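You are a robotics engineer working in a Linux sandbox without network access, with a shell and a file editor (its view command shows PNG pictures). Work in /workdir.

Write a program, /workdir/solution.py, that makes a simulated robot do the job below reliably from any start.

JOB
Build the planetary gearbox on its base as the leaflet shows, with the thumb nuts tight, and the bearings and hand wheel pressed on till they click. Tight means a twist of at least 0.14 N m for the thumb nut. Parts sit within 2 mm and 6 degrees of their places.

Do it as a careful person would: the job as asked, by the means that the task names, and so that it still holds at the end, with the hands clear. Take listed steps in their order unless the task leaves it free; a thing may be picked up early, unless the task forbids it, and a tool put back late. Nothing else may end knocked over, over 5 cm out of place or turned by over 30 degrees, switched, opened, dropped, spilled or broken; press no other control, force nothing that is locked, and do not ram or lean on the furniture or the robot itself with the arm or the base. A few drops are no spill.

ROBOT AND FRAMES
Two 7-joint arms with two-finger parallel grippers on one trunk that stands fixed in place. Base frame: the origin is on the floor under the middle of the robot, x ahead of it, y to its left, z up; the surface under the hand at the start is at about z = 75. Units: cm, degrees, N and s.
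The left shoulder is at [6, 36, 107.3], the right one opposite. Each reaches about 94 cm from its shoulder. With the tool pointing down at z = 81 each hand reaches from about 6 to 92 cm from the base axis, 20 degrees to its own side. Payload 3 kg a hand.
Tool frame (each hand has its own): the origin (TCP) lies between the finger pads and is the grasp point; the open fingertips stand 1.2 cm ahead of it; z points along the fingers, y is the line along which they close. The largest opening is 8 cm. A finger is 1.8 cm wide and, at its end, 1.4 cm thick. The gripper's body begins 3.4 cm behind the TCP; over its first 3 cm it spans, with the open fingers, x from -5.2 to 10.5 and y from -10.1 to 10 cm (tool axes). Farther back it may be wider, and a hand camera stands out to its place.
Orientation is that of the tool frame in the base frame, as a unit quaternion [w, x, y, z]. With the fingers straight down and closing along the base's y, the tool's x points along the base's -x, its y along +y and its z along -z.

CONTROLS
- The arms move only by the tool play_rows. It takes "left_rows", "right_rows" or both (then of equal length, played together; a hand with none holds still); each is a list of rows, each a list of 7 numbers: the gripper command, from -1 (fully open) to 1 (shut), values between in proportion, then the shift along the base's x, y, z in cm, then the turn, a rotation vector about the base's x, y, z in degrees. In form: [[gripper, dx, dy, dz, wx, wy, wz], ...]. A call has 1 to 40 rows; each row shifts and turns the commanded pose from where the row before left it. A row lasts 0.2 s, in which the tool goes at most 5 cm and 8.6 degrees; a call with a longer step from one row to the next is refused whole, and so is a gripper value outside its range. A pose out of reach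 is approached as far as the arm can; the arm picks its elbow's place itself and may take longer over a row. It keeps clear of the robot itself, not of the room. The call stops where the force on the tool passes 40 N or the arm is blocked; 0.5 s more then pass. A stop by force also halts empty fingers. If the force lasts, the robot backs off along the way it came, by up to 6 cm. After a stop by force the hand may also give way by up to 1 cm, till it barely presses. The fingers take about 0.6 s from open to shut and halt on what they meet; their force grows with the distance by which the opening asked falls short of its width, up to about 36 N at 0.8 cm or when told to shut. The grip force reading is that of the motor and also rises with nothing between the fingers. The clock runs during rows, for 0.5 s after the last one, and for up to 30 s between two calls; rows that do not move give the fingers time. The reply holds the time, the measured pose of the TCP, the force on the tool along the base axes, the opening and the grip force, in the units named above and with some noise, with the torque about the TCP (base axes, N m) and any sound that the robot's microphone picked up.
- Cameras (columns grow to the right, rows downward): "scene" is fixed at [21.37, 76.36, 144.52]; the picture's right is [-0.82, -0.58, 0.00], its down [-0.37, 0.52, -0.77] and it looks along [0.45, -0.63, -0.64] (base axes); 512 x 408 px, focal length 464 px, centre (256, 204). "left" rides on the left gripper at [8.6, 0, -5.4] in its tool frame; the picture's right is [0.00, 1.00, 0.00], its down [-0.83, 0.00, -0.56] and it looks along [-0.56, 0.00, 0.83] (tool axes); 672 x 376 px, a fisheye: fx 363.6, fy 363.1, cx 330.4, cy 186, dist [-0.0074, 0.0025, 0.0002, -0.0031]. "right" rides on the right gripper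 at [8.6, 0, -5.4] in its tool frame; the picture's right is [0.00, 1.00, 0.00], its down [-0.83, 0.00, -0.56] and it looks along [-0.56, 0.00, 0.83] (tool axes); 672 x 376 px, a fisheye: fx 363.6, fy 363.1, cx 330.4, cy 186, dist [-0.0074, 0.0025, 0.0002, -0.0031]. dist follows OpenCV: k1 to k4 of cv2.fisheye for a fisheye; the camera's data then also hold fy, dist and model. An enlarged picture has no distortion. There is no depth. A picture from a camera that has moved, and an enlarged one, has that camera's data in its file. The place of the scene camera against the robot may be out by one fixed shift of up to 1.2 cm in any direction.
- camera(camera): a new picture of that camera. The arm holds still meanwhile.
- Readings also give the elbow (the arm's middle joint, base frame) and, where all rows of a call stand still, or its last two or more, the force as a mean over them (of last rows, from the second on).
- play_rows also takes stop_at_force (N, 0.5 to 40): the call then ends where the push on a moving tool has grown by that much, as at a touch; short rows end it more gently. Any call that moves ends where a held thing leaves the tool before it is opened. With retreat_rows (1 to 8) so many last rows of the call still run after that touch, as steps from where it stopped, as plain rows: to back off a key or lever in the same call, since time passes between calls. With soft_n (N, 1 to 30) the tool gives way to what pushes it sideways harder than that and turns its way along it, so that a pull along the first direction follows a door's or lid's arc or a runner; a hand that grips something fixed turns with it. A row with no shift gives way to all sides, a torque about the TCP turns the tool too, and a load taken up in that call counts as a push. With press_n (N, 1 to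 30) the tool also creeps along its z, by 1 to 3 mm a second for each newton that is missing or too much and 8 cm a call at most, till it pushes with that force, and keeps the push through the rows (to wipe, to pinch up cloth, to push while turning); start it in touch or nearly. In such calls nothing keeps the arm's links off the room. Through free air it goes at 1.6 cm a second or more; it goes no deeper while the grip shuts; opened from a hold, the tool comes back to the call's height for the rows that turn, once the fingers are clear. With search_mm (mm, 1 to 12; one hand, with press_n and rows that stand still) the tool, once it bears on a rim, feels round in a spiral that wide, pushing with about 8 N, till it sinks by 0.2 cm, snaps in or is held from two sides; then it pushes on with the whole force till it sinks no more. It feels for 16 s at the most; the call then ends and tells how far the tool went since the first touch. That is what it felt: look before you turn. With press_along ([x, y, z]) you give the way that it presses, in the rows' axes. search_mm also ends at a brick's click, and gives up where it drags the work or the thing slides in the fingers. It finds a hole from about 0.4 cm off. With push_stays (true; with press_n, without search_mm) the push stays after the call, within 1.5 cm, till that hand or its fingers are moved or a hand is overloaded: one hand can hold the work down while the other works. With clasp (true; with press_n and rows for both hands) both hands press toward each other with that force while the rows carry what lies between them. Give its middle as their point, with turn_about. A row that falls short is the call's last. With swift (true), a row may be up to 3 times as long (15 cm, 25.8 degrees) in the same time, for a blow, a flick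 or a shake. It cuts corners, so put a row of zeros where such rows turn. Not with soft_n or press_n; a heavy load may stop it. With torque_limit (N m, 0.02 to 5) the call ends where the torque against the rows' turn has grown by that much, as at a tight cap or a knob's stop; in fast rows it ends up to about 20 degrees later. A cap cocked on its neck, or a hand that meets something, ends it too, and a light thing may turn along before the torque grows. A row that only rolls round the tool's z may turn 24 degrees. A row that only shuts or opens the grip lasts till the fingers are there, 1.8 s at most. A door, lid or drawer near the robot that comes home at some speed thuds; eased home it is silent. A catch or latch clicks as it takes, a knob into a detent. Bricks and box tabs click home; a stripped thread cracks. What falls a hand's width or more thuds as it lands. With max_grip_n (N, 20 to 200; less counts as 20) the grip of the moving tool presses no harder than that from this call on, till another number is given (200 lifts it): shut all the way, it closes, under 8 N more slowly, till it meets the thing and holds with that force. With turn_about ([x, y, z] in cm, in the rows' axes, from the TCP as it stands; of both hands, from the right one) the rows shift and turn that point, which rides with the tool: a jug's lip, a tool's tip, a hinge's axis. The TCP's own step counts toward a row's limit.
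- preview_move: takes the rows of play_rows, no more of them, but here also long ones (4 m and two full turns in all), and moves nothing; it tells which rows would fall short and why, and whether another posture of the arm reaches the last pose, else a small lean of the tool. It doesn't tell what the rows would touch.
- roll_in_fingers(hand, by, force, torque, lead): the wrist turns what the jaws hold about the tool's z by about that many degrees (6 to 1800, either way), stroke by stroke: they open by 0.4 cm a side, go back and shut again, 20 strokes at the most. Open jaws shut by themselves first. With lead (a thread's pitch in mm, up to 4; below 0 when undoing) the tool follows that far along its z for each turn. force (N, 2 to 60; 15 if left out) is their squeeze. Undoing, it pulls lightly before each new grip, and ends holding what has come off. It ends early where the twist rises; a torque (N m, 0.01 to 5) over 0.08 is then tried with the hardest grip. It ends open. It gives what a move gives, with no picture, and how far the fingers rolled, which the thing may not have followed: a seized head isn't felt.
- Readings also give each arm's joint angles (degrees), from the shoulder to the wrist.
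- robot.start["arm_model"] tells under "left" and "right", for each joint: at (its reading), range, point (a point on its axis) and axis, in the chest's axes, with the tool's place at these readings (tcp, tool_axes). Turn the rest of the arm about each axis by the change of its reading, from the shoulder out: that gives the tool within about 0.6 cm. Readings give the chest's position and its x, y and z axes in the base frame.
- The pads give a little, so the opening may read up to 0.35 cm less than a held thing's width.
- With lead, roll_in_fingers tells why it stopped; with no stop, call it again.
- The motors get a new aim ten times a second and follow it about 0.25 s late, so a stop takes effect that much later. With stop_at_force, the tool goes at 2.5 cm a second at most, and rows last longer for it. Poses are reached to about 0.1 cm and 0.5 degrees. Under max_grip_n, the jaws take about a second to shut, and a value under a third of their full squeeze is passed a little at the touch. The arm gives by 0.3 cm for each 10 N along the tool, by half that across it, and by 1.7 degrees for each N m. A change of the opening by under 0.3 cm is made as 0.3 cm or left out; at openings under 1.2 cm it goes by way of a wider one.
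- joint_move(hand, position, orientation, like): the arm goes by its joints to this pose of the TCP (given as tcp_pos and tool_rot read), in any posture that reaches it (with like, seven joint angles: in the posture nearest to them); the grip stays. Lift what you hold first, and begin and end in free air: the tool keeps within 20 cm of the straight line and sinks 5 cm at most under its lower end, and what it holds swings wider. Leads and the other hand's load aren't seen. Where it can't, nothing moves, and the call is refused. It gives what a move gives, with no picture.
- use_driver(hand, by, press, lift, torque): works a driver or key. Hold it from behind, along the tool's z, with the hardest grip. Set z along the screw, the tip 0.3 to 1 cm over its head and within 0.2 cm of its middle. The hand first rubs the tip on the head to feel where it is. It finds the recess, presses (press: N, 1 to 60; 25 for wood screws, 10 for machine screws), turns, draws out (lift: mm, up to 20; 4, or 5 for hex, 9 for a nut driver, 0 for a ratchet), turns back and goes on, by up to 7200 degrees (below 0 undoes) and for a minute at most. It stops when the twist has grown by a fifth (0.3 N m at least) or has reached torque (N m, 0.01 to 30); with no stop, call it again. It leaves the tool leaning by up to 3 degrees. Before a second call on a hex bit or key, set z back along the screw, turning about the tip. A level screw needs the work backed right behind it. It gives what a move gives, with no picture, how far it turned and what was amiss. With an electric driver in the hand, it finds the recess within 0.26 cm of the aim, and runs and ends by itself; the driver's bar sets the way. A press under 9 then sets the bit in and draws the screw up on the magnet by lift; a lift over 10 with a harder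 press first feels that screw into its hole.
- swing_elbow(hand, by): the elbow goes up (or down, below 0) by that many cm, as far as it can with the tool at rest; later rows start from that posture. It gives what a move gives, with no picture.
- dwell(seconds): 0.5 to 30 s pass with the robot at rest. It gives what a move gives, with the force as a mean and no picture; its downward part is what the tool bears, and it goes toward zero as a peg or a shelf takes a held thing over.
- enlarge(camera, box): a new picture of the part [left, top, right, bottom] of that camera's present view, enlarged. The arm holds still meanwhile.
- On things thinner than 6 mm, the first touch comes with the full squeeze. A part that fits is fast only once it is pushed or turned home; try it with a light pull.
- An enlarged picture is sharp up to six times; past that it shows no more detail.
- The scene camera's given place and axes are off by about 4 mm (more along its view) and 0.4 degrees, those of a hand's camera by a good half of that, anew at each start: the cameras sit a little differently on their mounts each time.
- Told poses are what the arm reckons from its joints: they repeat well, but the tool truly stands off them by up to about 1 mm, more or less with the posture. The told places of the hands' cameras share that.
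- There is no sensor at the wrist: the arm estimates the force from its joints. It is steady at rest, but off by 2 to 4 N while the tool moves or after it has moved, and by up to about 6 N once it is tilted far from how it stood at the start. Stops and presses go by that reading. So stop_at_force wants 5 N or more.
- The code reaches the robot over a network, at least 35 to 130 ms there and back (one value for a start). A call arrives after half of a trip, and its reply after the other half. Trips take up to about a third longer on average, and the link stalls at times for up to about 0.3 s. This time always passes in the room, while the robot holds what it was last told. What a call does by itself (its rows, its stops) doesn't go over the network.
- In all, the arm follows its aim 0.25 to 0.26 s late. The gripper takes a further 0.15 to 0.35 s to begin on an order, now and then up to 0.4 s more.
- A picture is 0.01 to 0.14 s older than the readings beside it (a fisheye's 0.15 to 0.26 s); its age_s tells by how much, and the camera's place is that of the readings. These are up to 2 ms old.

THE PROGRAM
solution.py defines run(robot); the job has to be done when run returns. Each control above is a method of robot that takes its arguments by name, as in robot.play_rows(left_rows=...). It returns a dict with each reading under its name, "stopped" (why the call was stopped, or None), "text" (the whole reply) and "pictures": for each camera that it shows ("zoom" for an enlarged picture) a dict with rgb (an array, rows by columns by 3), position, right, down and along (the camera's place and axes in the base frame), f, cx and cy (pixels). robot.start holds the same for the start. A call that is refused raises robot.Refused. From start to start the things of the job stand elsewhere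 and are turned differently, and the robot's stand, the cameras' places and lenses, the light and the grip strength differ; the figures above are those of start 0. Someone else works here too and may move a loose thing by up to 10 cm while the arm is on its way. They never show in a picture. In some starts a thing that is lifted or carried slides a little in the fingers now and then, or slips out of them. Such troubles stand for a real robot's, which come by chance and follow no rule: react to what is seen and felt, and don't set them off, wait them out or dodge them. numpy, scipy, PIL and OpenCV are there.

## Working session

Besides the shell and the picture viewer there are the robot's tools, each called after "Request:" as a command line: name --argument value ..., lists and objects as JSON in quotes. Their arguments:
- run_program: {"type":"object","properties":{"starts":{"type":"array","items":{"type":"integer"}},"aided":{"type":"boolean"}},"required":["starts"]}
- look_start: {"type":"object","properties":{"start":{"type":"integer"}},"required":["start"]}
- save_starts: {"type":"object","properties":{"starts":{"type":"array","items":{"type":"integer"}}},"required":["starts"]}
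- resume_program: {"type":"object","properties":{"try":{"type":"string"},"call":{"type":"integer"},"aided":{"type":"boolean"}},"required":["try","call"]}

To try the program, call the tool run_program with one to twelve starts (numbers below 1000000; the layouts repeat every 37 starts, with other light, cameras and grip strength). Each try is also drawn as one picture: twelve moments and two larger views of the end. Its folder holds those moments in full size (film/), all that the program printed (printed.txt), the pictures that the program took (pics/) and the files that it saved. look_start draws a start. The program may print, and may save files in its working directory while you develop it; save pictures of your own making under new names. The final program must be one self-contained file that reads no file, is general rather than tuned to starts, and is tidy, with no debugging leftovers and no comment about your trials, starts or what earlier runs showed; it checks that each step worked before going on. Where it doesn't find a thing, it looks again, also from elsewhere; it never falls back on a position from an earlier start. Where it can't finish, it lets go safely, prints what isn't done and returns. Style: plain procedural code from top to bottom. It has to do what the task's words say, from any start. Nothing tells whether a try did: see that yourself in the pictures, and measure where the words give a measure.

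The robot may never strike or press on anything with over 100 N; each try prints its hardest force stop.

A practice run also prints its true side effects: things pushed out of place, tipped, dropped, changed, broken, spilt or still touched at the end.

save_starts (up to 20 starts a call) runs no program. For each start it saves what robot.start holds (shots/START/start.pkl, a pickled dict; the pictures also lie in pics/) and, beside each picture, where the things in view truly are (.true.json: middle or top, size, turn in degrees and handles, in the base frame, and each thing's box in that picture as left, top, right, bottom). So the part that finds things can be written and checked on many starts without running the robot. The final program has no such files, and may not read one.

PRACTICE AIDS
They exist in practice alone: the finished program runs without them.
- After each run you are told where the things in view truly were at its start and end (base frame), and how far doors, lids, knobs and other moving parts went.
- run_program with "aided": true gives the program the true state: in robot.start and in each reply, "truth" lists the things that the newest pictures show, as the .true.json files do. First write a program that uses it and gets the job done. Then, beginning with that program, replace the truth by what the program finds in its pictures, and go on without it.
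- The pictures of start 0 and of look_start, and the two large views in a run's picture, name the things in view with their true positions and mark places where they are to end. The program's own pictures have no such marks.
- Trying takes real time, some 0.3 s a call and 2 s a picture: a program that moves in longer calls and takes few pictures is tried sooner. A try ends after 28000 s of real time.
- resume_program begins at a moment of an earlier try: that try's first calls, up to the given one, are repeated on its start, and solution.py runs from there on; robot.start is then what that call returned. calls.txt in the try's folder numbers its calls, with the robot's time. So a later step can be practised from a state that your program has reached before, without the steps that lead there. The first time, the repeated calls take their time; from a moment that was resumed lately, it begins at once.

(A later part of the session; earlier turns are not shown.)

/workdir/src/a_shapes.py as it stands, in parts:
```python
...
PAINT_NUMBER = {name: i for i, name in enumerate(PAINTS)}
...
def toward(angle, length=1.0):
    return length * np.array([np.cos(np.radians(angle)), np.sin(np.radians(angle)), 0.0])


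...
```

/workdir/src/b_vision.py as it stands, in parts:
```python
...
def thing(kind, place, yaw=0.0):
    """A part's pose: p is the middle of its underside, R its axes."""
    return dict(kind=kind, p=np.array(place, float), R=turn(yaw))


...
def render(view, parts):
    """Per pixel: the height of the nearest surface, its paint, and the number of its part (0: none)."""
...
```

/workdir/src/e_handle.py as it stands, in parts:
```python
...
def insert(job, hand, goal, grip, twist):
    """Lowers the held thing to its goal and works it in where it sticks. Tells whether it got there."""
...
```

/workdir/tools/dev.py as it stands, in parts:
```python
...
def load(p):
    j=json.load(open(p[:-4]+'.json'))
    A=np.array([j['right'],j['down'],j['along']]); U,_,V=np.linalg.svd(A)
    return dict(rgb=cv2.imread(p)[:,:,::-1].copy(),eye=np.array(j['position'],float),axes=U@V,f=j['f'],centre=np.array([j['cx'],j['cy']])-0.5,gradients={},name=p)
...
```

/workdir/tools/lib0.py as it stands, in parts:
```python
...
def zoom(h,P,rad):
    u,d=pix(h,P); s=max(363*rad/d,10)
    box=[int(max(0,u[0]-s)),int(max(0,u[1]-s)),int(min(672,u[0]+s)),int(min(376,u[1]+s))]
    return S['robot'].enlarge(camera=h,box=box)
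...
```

```bash
cd /workdir && cat tools/h0.py tools/dbg.py tools/dev.py tools/mk.sh tools/rs.sh tools/e6.py tools/e7.py tools/e8.py tools/sheet.py; ls runs shots; ls runs/014_start4 runs/014_start4/pics; ls shots/4 shots/4/pics
```

```text
import pickle,base64
class Counter:
    def __init__(s,robot,n=0): s._r=robot; s.n=n; s.start=robot.start; s.Refused=robot.Refused
    def __getattr__(s,name):
        f=getattr(s._r,name)
        def g(**k):
            s.n+=1
            return f(**k)
        return g
def checkpoint(job,name):
    d={k:v for k,v in vars(job).items() if k not in('robot','now')}
    open(f'cp_{name}.txt','w').write(base64.b64encode(pickle.dumps((job.robot.n,d))).decode())
    print('=== checkpoint',name,'call',job.robot.n)
def restore(robot,text):
    n,d=pickle.loads(base64.b64decode(text))
    return SimpleNamespace(robot=Counter(robot,n),now=dict(robot.start),**d)
def first(job,kind,near=None):
    c=[p for p in job.loose if p['kind']==kind]
    return min(c,key=lambda p:np.linalg.norm(p['p']-job.arms['left'].shoulder))
def setup0(robot):
    job=new_job(robot); job.robot=Counter(robot); h='left'; arm=job.arms[h]
    job.stack=[]
    job.loose=[thing('bearing',[66.4,48.2,75.4]),thing('thumb nut',[66.95,52.7,75.4]),thing('thumb nut',[67.5,57.1,75.4]),thing('sun gear',[65.9,43.7,75.4],-7),
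      *[thing('planet',[x,y,75.4],-7) for x,y in[(64.3,30.3),(64.8,34.8),(65.3,39.2)]],thing('output carrier',[74.4,32.2,75.4],-7),thing('ring gear',[74.86,42.7,75.4],-6.6),thing('spacer ring',[76.05,53.1,75.4],-6.6),
      *[thing('planet',[66,y,75.4],0) for y in (2,-2.5,-7)],thing('input gear',[66,-11.5,75.4]),thing('upper carrier',[74.4,-2.4,75.4],163),thing('ring gear',[75,-11.5,75.4],0),thing('cover',[75,-22,75.4],0),thing('bearing',[66,-16,75.4]),thing('hand wheel',[66,-25,75.4]),thing('thumb nut',[71,-30,75])]
    base=thing('base',[81.6,14,75],70)
    views=[]
    for yaw,z,back in ((-17,93,3),(-95,88,0),(60,88,0)):
        glide(job,h,base['p']*[1,1,0]-toward(yaw,back)+UP*z,yaw); rest(job,h)
        views.append(look(job,h,base['p']+UP*3.5,7.5))
    arm.mount,base,sh=calibrate(views,base); print(arm.mount.round(3),pp(base),sh.round(3))
    a=190.2; stud=base['p']+toward(a,3.6)
    set_jaws(job,h,3); glide(job,h,stud+UP*11.5,10.2); glide(job,h,stud+UP*6.5,pace=1.5); set_jaws(job,h,0)
    glide(job,h,arm.p+[-5,0,0],pace=0.8); st(job,'pulled'); set_jaws(job,h,3); glide(job,h,arm.p+UP*6)
    base['p']+=[-5,0,0]
    glide(job,h,base['p']+UP*13,-17); rest(job,h); v=look(job,h,base['p']+UP*3.5,7.5)
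    job.base=fit([v],search(v,base,span=1.0,turns=np.arange(-16,17,4)),rise=0.2); print(pp(job.base))
    return job
def fetch(job,h,kind,goal):
    part=first(job,kind); grip=plan_grip(job,h,part,goal); print(kind,{k:np.round(v,2).tolist() for k,v in vars(grip).items()})
    measure_part(job,h,part,grip.take_yaw,grip.lean); pick_up(job,h,part,grip)
    return grip
def hover(job,h,goal,grip,rise):
    place,yaw=tool_place_for(job,h,goal,grip.put_yaw,grip.lean)
    travel(job,h,place+rise*UP,yaw,grip.lean,88.5)
def step(job,h,kind,G,depth,name=None,twist=3):
    grip=fetch(job,h,kind,G())
    above=hover_over(job,h,G(),grip); look_at_stack(job,h)
    carry_to(job,h,G(),grip,above); carry_to(job,h,G(),grip,depth+0.6,pace=1.2); rest(job,h); look_at_stack(job,h)
    approach(job,h,G(),grip,depth+0.2)
    ok=insert(job,h,G(),grip,twist)
    if not ok:
        v=look(job,h,G()['p']+UP,4); show(v,[held_part(job,h)],[job.base,*job.stack]); checkpoint(job,'fail'); raise SystemExit('not in')
    part=let_go(job,h); job.stack.append(part)
    arm=job.arms[h]; glide(job,h,arm.p,viewing_yaw(job,arm.yaw)); rest(job,h)
    v=look_at_stack(job,h)
    part.update(fit([v],part,neighbours(job,part),slide=0.03,rise=0.3,tilt=1,reach=0.25)); print('placed',rel(job,part))
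    if name: checkpoint(job,name)
def planet_goal(job,carrier,k,h):
    c=yaw_of(carrier)-yaw_of(job.base)
    return thing('planet',[*(carrier['p']+toward(yaw_of(carrier)+120*k,PIN_RING))[:2],job.base['p'][2]+h],yaw_of(job.base)-2*c)
def sun_goal(job,planets,h,kind):
    want=[2*bearing_of(p['p']-job.base['p'])-yaw_of(p) for p in planets]
    yaw=np.degrees(np.angle(np.exp(1j*np.radians(want)*9).sum()))/9
    print('sun phases',[round(wrap(w-yaw,40),1) for w in want])
    yaw=min(yaw+40*np.arange(9),key=lambda y:abs(wrap(y-yaw_of(job.base),30)))
    return thing(kind,job.base['p']+h*UP,yaw)


_count=[0]
def show(view,parts,others=(),label=''):
    im=(255*(view['rgb'][:,:,::-1]/255)**0.75).astype(np.uint8).copy()
    for k,part in enumerate(parts):
        e=visible_edges(view,part,[*others,*parts[:k],*parts[k+1:]])
        for p,t in zip(e['pixel'],e['tag']):
            cv2.circle(im,tuple((p*8).round().astype(int)),8,[(0,0,255),(255,0,255),(255,255,0),(0,255,0)][t[2]],-1,cv2.LINE_AA,3)
    cv2.putText(im,label,(4,660),0,0.6,(0,255,255),2)
    _count[0]+=1
    cv2.imwrite(f'dbg_{_count[0]:03d}.jpg',im,[1,88])
def pp(part):
    return f"{part['kind']} {part['p'].round(3)} yaw {yaw_of(part):.2f} tilt {np.degrees(part['R'][:2,2]).round(2)} s {part.get('score',0):.2f}"
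def st(job,tag,h='left'):
    r=job.now; a=job.arms[h]; p,R=tool_pose(job,h)
    print(f"{tag}: p {p} err {(p-a.p).round(2)} rot {Rotation.from_matrix(R@a.R.T).as_rotvec(degrees=True).round(2)} F {r[h+'_wrist_force']} M {r[h+'_moment']} w {r[h+'_gripper_width']} g {r[h+'_grip_force']} t {r['time_s']} {str(r['stopped'])[:90]}")
    extra=[l for l in r['text'].split('\n') if not l.startswith(('left_','right_','chest','time_s','left joints','right joints','stopped in','stops so far'))]
    if extra: print('    >>',extra)
def rel(job,part):
    q=(part['p']-job.base['p'])@job.base['R']
    return f"{part['kind']} r {np.hypot(*q[:2]):.3f} a {bearing_of(q):.1f} h {q[2]:.3f} yaw {wrap(yaw_of(part)-yaw_of(job.base),SYMMETRY.get(part['kind'],1)):.1f} tilt {np.degrees(np.linalg.norm(part['R'][:2,2])):.1f} s {part.get('score',0):.2f}"
import json,sys,glob
for f in ['a_shapes','b_vision']:
    exec(open(f'/workdir/src/{f}.py').read())
def load(p):
    j=json.load(open(p[:-4]+'.json'))
    A=np.array([j['right'],j['down'],j['along']]); U,_,V=np.linalg.svd(A)
    return dict(rgb=cv2.imread(p)[:,:,::-1].copy(),eye=np.array(j['position'],float),axes=U@V,f=j['f'],centre=np.array([j['cx'],j['cy']])-0.5,gradients={},name=p)
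def overlay(view,part,others=(),reach=None,sc=1,im=None):
    if im is None:
        im=(255*(view['rgb'][:,:,::-1]/255)**0.75).astype(np.uint8).copy()
        im=cv2.resize(im,None,fx=sc,fy=sc,interpolation=cv2.INTER_CUBIC)
    e=visible_edges(view,part,others)
    for p,t in zip(e['pixel'],e['tag']):
        cv2.circle(im,tuple((((p+0.5)*sc-0.5)*8).round().astype(int)),8,[(0,0,255),(255,0,255),(255,255,0),(0,255,0)][t[2]],-1,cv2.LINE_AA,3)
    return im
def sheet(ims,cols,out,sc=1):
    h=max(i.shape[0] for i in ims); w=max(i.shape[1] for i in ims)
    rows=(len(ims)+cols-1)//cols
    S=np.zeros((rows*h,cols*w,3),np.uint8)
    for k,i in enumerate(ims): S[k//cols*h:k//cols*h+i.shape[0],k%cols*w:k%cols*w+i.shape[1]]=i
    if sc!=1: S=cv2.resize(S,None,fx=sc,fy=sc,interpolation=cv2.INTER_AREA)
    cv2.imwrite(out,S)
def loadm(p,mount):
    v=load(p); mount=np.array(mount); A=v['axes']
    return v|dict(eye=v['eye']+mount[:3]@A,axes=A@Rotation.from_rotvec(mount[3:]@A,degrees=True).as_matrix().T)
#!/bin/bash
cd /workdir; cat src/[a-z]_*.py tools/dbg.py "$@" > solution.py; python3 -m py_compile solution.py
#!/bin/bash
# rs.sh CHECKPOINT_FILE EXTRA.py : build a resuming program
cd /workdir; echo "STATE='$(cat $1)'" > tmp/state.py; shift; tools/mk.sh tools/h0.py tmp/state.py "$@"
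def run(robot):
    job=restore(robot,STATE); h='left'; arm=job.arms[h]
    G=lambda z=1.7:on_base(job,'bearing',z)
    b=job.stack[-1]; yaw=arm.yaw
    tip=G(2.44)['p']-toward(yaw,0.65)
    glide(job,h,tip+UP*(TIP+0.1),yaw,0,pace=0.8); rest(job,h); F0=np.array(job.now['left_wrist_force']); st(job,'over')
    side=np.zeros(3)
    for i in range(14):
        r=play(job,h,[[*(side/2)[:2],-0.1,0,0,0]]*2+[[0]*6]*2); st(job,f'push {i}')
        if r['stopped']: print(r['text']); break
        side=(np.array(r['left_wrist_force'])-F0)*0.015
    rest(job,h); st(job,'after')
    glide(job,h,arm.p+UP*4,pace=1); rest(job,h); st(job,'up')
    v=look(job,h,G()['p'],3); b=fit([v],G(1.4),[job.base],slide=0.02,rise=0.3,tilt=3,reach=0.3); print(pp(b)); show(v,[b],[job.base])
    job.stack[-1]=b; checkpoint(job,'bearing')
def run(robot):
    job=restore(robot,STATE); h='left'; arm=job.arms[h]
    first(job,'output carrier')['p'][2]=75.4
    for p in job.loose:
        if p['kind'] in('output carrier','ring gear','spacer ring','upper carrier','cover'): p['R']=turn(-90)@p['R']
    glide(job,h,[*arm.p[:2],87])
    step(job,h,'output carrier',lambda:on_base(job,'output carrier',1.46,5),0.85,'carrier')
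    c=job.stack[-1]
    for k in range(3):
        step(job,h,'planet',lambda:planet_goal(job,c,k,3.36),1.1,f'planet{k}')
    planets=job.stack[-3:]
    step(job,h,'ring gear',lambda:on_base(job,'ring gear',3.32),5.6,'ring',0.5)
    step(job,h,'sun gear',lambda:sun_goal(job,planets,3.36,'sun gear'),1.2,'sun',6)
def run(robot):
    job=new_job(robot)
    for h,y in (('left',24),('left',50),('right',-3),('right',-31)):
        glide(job,h,[59,y,106],0,0); rest(job,h)
        robot.enlarge(camera=h,box=[170,0,490,320])
import sys,cv2,numpy as np
out=sys.argv[1]; cols=int(sys.argv[2]); sc=float(sys.argv[3]); fs=sys.argv[4:]
ims=[cv2.imread(f) for f in fs]
h=max(i.shape[0] for i in ims); w=max(i.shape[1] for i in ims)
h=int(h*sc);w=int(w*sc)
rows=(len(ims)+cols-1)//cols
S=np.zeros((rows*h,cols*w,3),np.uint8)
for k,(i,f) in enumerate(zip(ims,fs)):
    i=cv2.resize(i,(int(i.shape[1]*sc),int(i.shape[0]*sc)),interpolation=cv2.INTER_AREA if sc<1 else cv2.INTER_CUBIC)
    cv2.putText(i,f.replace('shots/','').replace('/pics/','/').replace('runs/','')[-28:],(3,14),0,0.45,(0,255,255),1)
    S[k//cols*h:k//cols*h+i.shape[0],k%cols*w:k%cols*w+i.shape[1]]=i
cv2.imwrite(out,S)
runs:
002_start1
003_start0
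004_start0
005_start0
006_start0
007_start0
008_start0
009_start0
010_start0
011_start0
012_start0
013_start1
013_start10
013_start11
013_start12
013_start2
013_start3
013_start4
013_start5
013_start6
013_start7
013_start8
013_start9
014_start0
014_start10
014_start13
014_start14
014_start15
014_start16
014_start17
014_start18
014_start19
014_start4
014_start6
014_start9

shots:
0
1
10
11
12
13
14
15
16
17
18
19
2
3
4
5
6
7
8
9
runs/014_start4:
calls.txt
film
film.png
pics
printed.txt
solution.py

runs/014_start4/pics:
000_left.json
000_left.png
000_right.json
000_right.png
000_scene.json
000_scene.png
003_zoom.json
003_zoom.png
007_zoom.json
007_zoom.png
011_zoom.json
011_zoom.png
014_zoom.json
014_zoom.png
shots/4:
pics
start.pkl

shots/4/pics:
000_left.json
000_left.png
000_left.true.json
000_right.json
000_right.png
000_right.true.json
000_scene.json
000_scene.png
000_scene.true.json
```

View /workdir/start0/pics/000_scene.png

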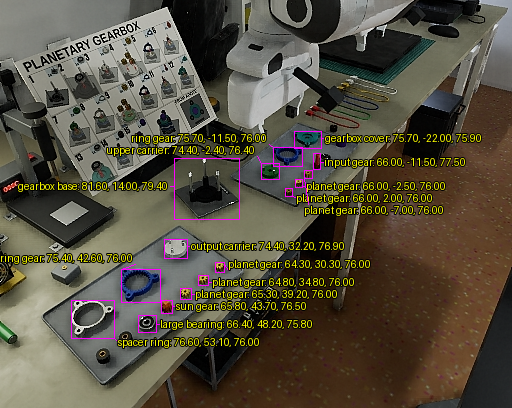

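```bash
cd /workdir && python3 tools/sheet.py tmp/s4.png 2 1.0 runs/014_start4/pics/*zoom.png && python3 tools/sheet.py tmp/s16.png 2 1.0 runs/014_start16/pics/*zoom.png; cat runs/014_start4/pics/003_zoom.json; cat runs/014_start4/calls.txt | head -30
```

```text
{"position": [50.4, 24.08, 111.42], "right": [-0.0016, 1.0, -0.0003], "down": [0.8272, 0.0014, 0.5619], "along": [0.5619, 0.0006, -0.8272], "f": 641.4, "cx": 336.8, "cy": 397.7, "age_s": 0.199}1 2.6 s play_rows
2 3.7 s dwell
3 3.8 s enlarge
4 6.5 s play_rows
5 7.7 s dwell
6 7.8 s enlarge
7 10.6 s play_rows
8 11.7 s dwell
9 11.8 s enlarge
10 14.7 s play_rows
11 15.8 s dwell
12 15.9 s enlarge
```

View /workdir/tmp/s4.png

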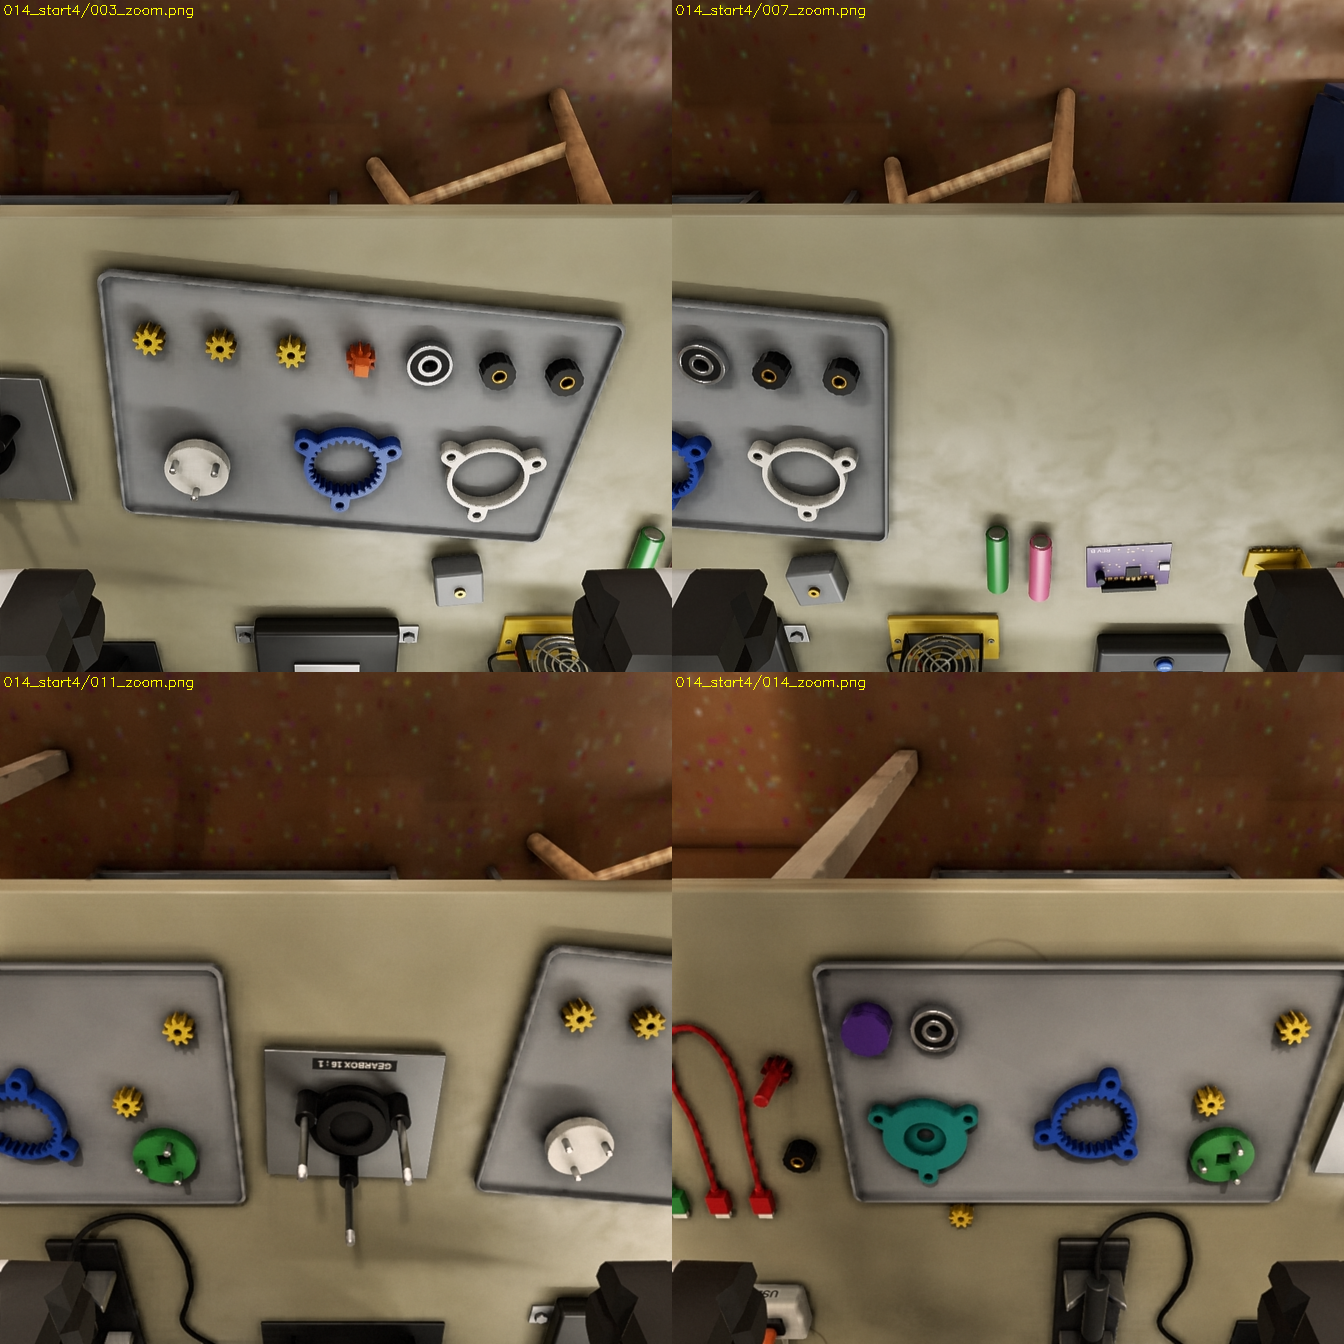

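```bash
cd /workdir && python3 tools/sheet.py tmp/sa.png 4 0.55 runs/014_start{16,0,6,9}/pics/*zoom.png; python3 tools/sheet.py tmp/sb.png 4 0.55 runs/014_start{10,13,14,15}/pics/*zoom.png
```

```text
(no output)
```

View /workdir/tmp/sa.png

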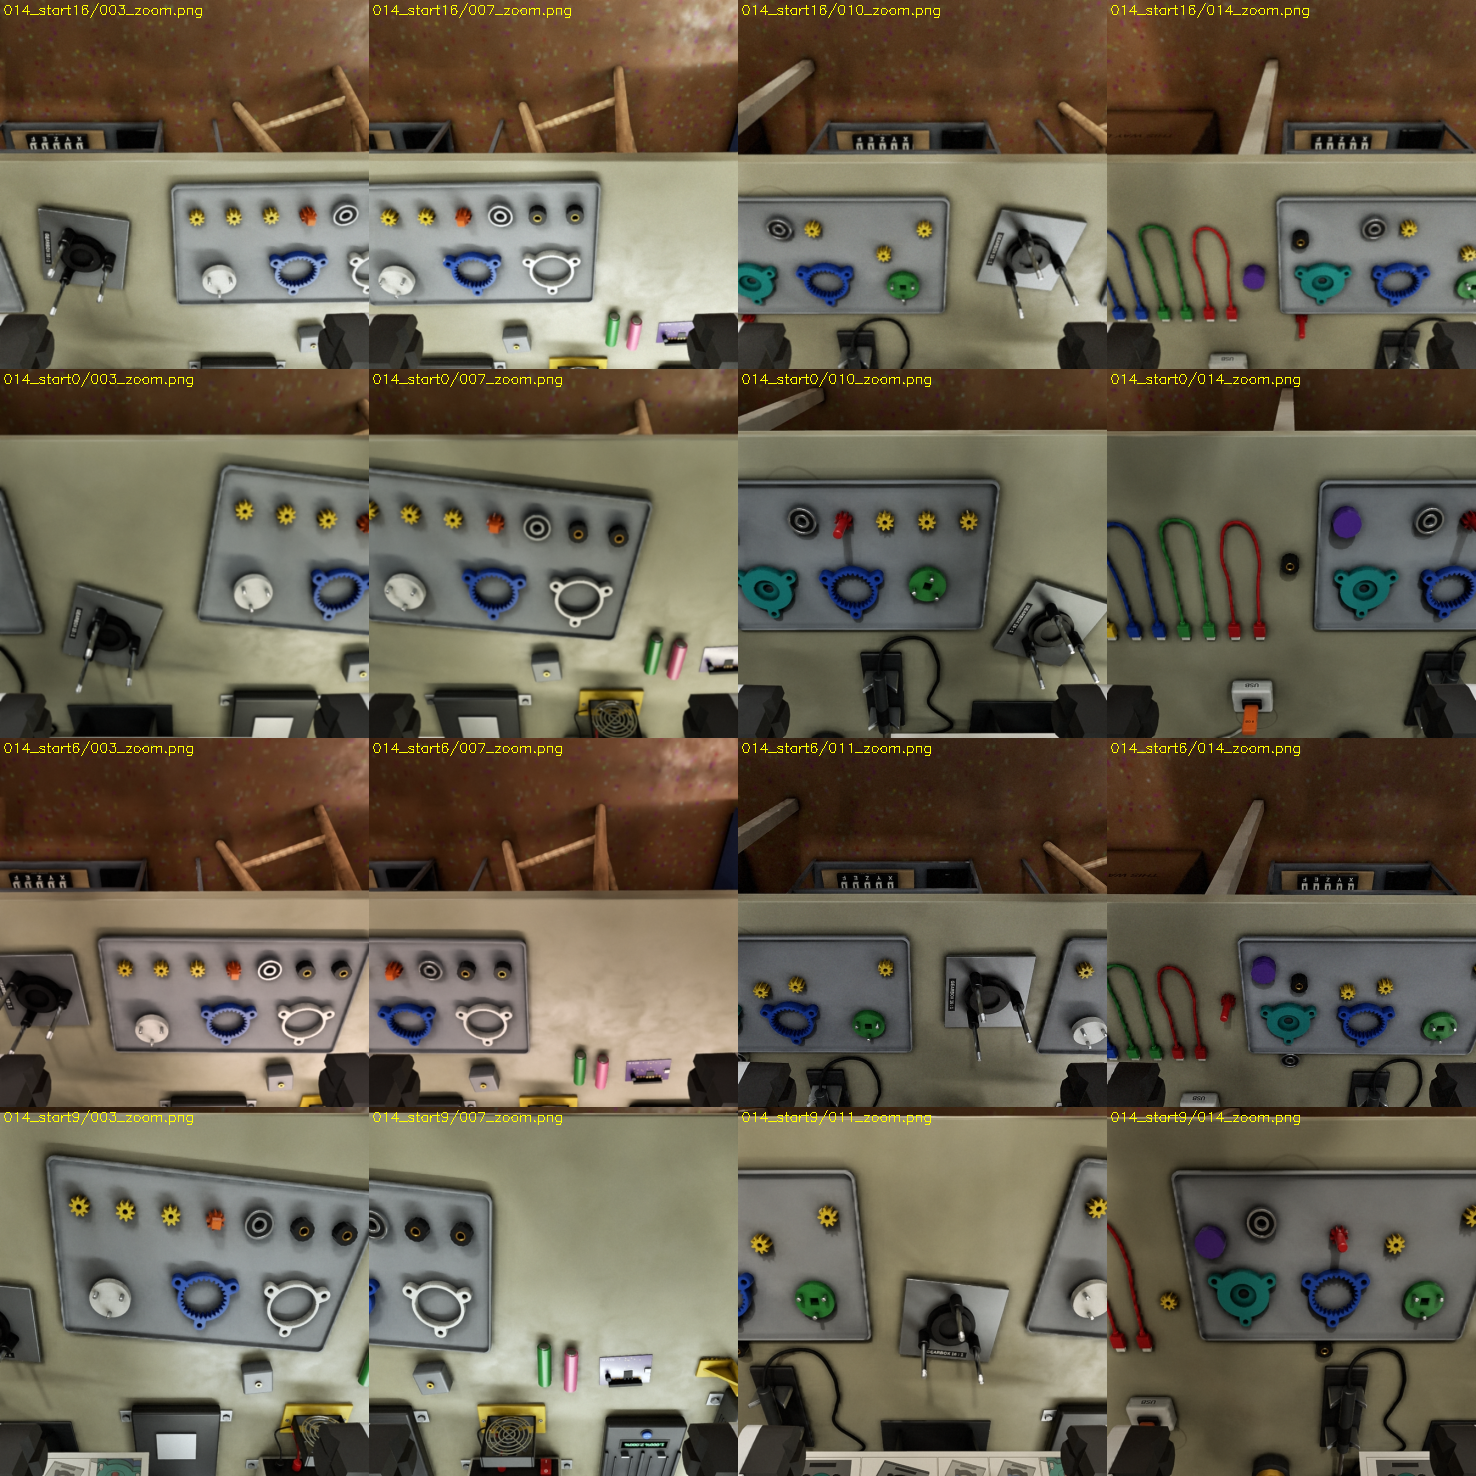

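View /workdir/tmp/sb.png

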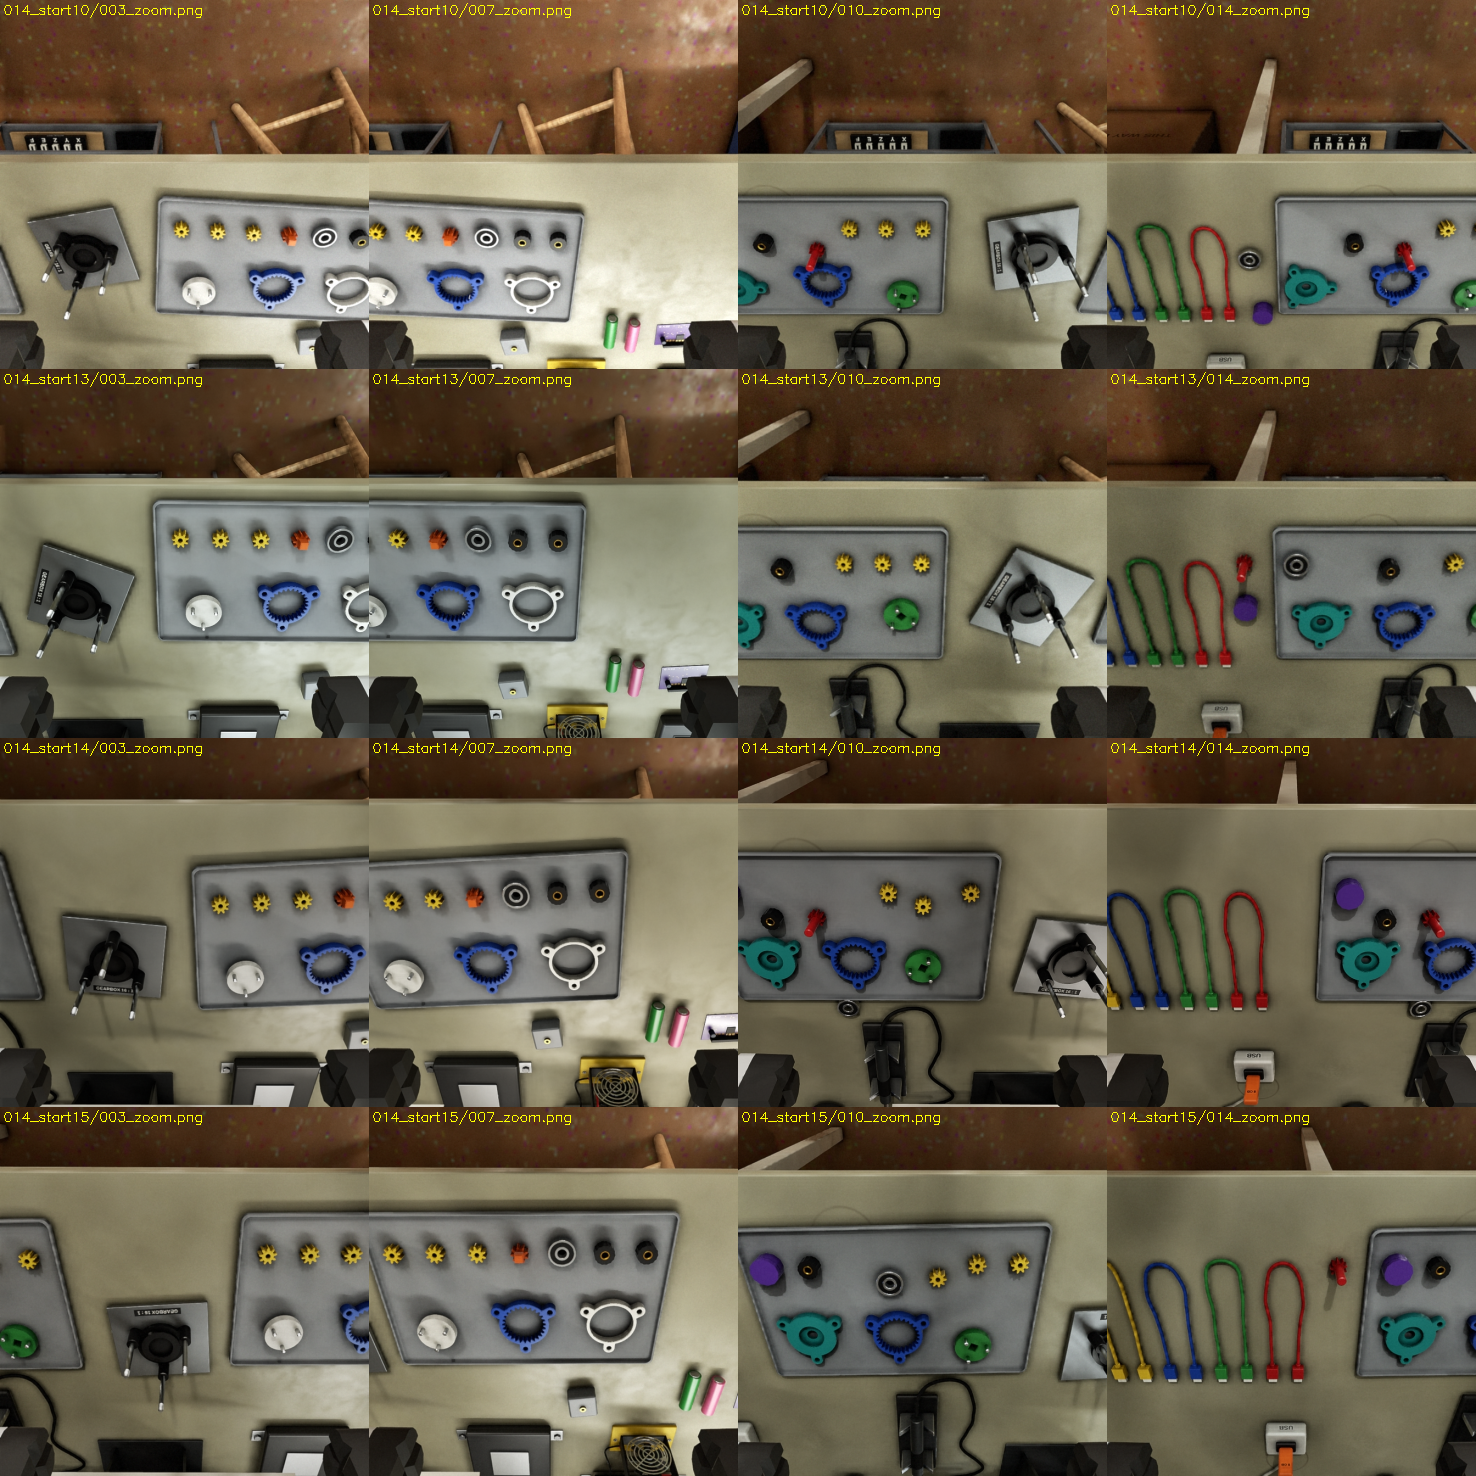

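```bash
cd /workdir && cat > tools/truth.py <<'E'
import json,glob,numpy as np
def truth(n):
    out={}
    for f in sorted(glob.glob(f'/workdir/shots/{n}/pics/*.true.json')):
        j=json.load(open(f))
        for t in (j if isinstance(j,list) else j.get('things',j)):
            key=(t['name'],tuple(np.round(t.get('middle',t.get('top')),1)))
            out[key]=t
    return list(out.values())
E
head -c 700 shots/4/pics/000_right.true.json; echo; python3 - <<'E'
import sys; sys.path.insert(0,'/workdir/tools')
from truth import *
for n in range(20):
    T=truth(n)
    b=[t for t in T if 'base' in t['name']][0]; p=np.array(b['middle'])
    dl=np.hypot(p[0]-6,p[1]-36); dr=np.hypot(p[0]-6,p[1]+36)
    cov=[t for t in T if 'cover' in t['name']]
    far=max((min(np.hypot(t['middle'][0]-6,t['middle'][1]-s) for s in(36,-36)),t['name']) for t in T if 'base' not in t['name'])
    print(n,p[:2],'L %.1f R %.1f'%(dl,dr),'cover',cov[0]['middle'][:2] if cov else None,'far %.1f %s'%far)
E
```

```text
{"time_s": 0.0, "things": [{"name": "gearbox base", "centre": [78.5, -2.0, 79.4], "size": [12.0, 11.0, 8.9], "yaw": -92.0, "tilt": 0, "foot_top_z": [75.0, 83.9], "box": [452, 278, 542, 331]}, {"name": "output carrier", "centre": [80.1, 14.0, 76.9], "size": [4.5, 4.5, 2.9], "yaw": -96.0, "tilt": 0, "foot_top_z": [75.5, 78.4], "box": [560, 296, 588, 324]}, {"name": "upper carrier", "centre": [81.8, -15.5, 76.4], "size": [4.5, 4.5, 2.1], "yaw": -173.0, "tilt": 0, "foot_top_z": [75.4, 77.5], "box": [398, 317, 429, 342]}, {"name": "planet gear", "centre": [71.0, 21.0, 76.0], "size": [1.8, 1.9, 1.2], "yaw": -96.0, "tilt": 0, "foot_top_z": [75.4, 76.6], "box": [616, 257, 629, 271]}, {"name": "planeTraceback (most recent call last):
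  File "<stdin>", line 4, in <module>
  File "/workdir/tools/truth.py", line 7, in truth
    key=(t['name'],tuple(np.round(t.get('middle',t.get('top')),1)))
                         ~~~~~~~~^^^^^^^^^^^^^^^^^^^^^^^^^^^^^^^^
    return _wrapfunc(a, 'round', decimals=decimals, out=out)
    return _wrapit(obj, method, *args, **kwds)
    result = getattr(arr, method)(*args, **kwds)
TypeError: unsupported operand type(s) for *: 'NoneType' and 'float'
```

```bash
cd /workdir && cat > tools/truth.py <<'E'
import json,glob,numpy as np
def truth(n):
    out={}
    for f in sorted(glob.glob(f'/workdir/shots/{n}/pics/*.true.json')):
        for t in json.load(open(f))['things']:
            out[(t['name'],tuple(t['centre']))]=t
    return list(out.values())
E
python3 - <<'E'
import sys; sys.path.insert(0,'/workdir/tools')
from truth import *
for n in range(20):
    T=truth(n)
    b=[t for t in T if 'base' in t['name']][0]; p=np.array(b['centre'])
    dl=np.hypot(p[0]-6,p[1]-36); dr=np.hypot(p[0]-6,p[1]+36)
    cov=[t for t in T if 'cover' in t['name']]
    far=max((min(np.hypot(t['centre'][0]-6,t['centre'][1]-s) for s in(36,-36)),t['name']) for t in T if 'base' not in t['name'])
    print(n,p[:2],b['yaw'],'L %.1f R %.1f'%(dl,dr),'cover',cov[0]['centre'][:2] if cov else None,'far %.1f %s'%far)
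E
```

```text
0 [81.6 14. ] -20.0 L 78.7 R 90.6 cover [75.7, -22.0] far 76.2 upper carrier
1 [73.6  3.7] -94.0 L 74.9 R 78.4 cover [75.7, -32.0] far 77.9 input gear
2 [77.8  3.4] 96.0 L 78.9 R 81.9 cover [75.7, -32.0] far 75.6 upper carrier
3 [72.3 11.5] 171.0 L 70.7 R 81.6 cover [72.7, -27.6] far 70.7 upper carrier
4 [78.5 -2. ] -92.0 L 81.9 R 80.1 cover [80.7, -37.0] far 82.3 planet gear
5 [75.6  4.5] 84.0 L 76.4 R 80.5 cover [75.7, -32.0] far 74.1 upper carrier
6 [80.5  5. ] 1.0 L 80.7 R 85.0 cover [85.7, -32.0] far 83.6 upper carrier
7 [75.5 15.3] -102.0 L 72.5 R 86.4 cover [70.7, -22.0] far 73.6 upper carrier
8 [79.5  5.9] -87.0 L 79.4 R 84.6 cover [75.7, -32.0] far 77.4 planet gear
9 [74.3  0. ] 83.0 L 77.2 R 77.2 cover [70.7, -37.0] far 67.8 upper carrier
10 [80.  11.4] 11.0 L 78.0 R 87.9 cover [86.1, -28.4] far 86.9 upper carrier
11 [75.8 13.9] 11.0 L 73.2 R 85.8 cover [72.4, -23.2] far 73.3 upper carrier
12 [73.6 10.3] 111.0 L 72.3 R 81.9 cover [76.8, -26.3] far 78.6 planet gear
13 [76.9 10.6] -23.0 L 75.3 R 84.8 cover [80.7, -27.0] far 78.8 upper carrier
14 [75.4 15.3] 84.0 L 72.4 R 86.3 cover [75.7, -22.0] far 77.3 upper carrier
15 [77.5 21. ] -86.0 L 73.1 R 91.4 cover [76.3, -16.7] far 78.5 upper carrier
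16 [80.3 10.6] -10.0 L 78.5 R 87.7 cover [85.7, -27.0] far 87.2 input gear
17 [74.8  5.1] -148.0 L 75.4 R 80.1 cover [70.7, -32.0] far 69.5 upper carrier
18 [80.1 10.1] -173.0 L 78.5 R 87.3 cover [80.7, -27.0] far 82.8 upper carrier
19 [76.9 13.9] -77.0 L 74.3 R 86.7 cover [74.5, -23.0] far 84.4 planet gear
```

```bash
cd /workdir && cat > tools/hs.py <<'E'
exec(open('/workdir/tools/dev.py').read()); sys.path.insert(0,'/workdir/tools')
from truth import truth
NAMES={'gearbox base':'base','planet gear':'planet','large bearing':'bearing','gearbox cover':'cover'}
def true_parts(n):
    out=[]
    for t in truth(n):
        k=NAMES.get(t['name'],t['name']); y=t['yaw']+(90 if k in('base','output carrier','upper carrier','ring gear','spacer ring','cover') else 0)
        p=np.array([*t['centre'][:2],t['foot_top_z'][0]])
        if k in('ring gear','spacer ring','cover'): p+=-toward(y,0.55*0+0.57)
        out.append(thing(k,p,y))
    return out
if __name__=='__main__':
  S={}
  for n in (0,4,6,9,10,13,14,15,16,17,18,19):
    P=true_parts(n)
    for f in sorted(glob.glob(f'/workdir/runs/014_start{n}/pics/*zoom.png')):
        v=load(f); idx,tab=render(v,P); paint=tab[idx,1].astype(int); num=tab[idx,2]
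        hsv=cv2.cvtColor(cv2.GaussianBlur(v['rgb'],(0,0),1).astype(np.float32)/255,cv2.COLOR_RGB2HSV)
        g=cv2.cvtColor(v['rgb'],cv2.COLOR_RGB2GRAY); med=cv2.medianBlur(g,201)
        for name,i in PAINT_NUMBER.items():
            m=cv2.erode(((paint==i)&(num>0)).astype(np.uint8),np.ones((7,7)))>0; m[560:]=0
            if m.sum()>100:
                h=hsv[m][:,0]; h=np.where(h>330,h-360,h)
                S.setdefault(name,[]).append([np.median(h),np.median(hsv[m][:,1]),np.percentile(hsv[m][:,1],15),np.median(hsv[m][:,2]),np.median(g[m]/med[m])])
  for k,a in S.items():
    a=np.array(a); print(k,len(a),'min',a.min(0).round(2),'med',np.median(a,0).round(2),'max',a.max(0).round(2))
E
python3 tools/hs.py
```

```text
steel 37 min [8.57 0.01 0.01 0.11 0.24] med [8.25e+01 6.00e-02 4.00e-02 3.80e-01 8.60e-01] max [1.92e+02 1.50e-01 1.20e-01 7.60e-01 1.54e+00]
black 24 min [0.   0.04 0.   0.02 0.06] med [40.    0.12  0.04  0.06  0.14] max [120.     0.25   0.2    0.18   0.39]
white 27 min [2.308e+01 2.000e-02 1.000e-02 4.800e-01 8.700e-01] med [48.    0.06  0.05  0.78  1.48] max [1.44e+02 1.50e-01 1.30e-01 8.80e-01 1.61e+00]
yellow 41 min [40.24  0.6   0.16  0.29  0.54] med [47.14  0.79  0.7   0.57  0.97] max [52.13  0.85  0.79  0.82  1.52]
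orange 21 min [15.    0.78  0.44  0.29  0.34] med [16.78  0.87  0.72  0.57  0.59] max [19.03  0.95  0.87  0.68  0.76]
blue 48 min [2.2e+02 3.3e-01 2.0e-02 1.9e-01 1.7e-01] med [224.28   0.78   0.59   0.44   0.42] max [233.33   0.89   0.83   0.71   0.9 ]
red 17 min [-0.94  0.76  0.33  0.25  0.22] med [0.   0.89 0.8  0.39 0.36] max [1.25 0.95 0.92 0.45 0.47]
green 21 min [116.71   0.45   0.15   0.27   0.57] med [124.35   0.64   0.61   0.38   0.71] max [128.     0.69   0.66   0.5    0.93]
teal 20 min [170.53   0.77   0.73   0.29   0.66] med [175.14   0.79   0.77   0.41   0.81] max [180.     0.82   0.8    0.46   0.88]
```

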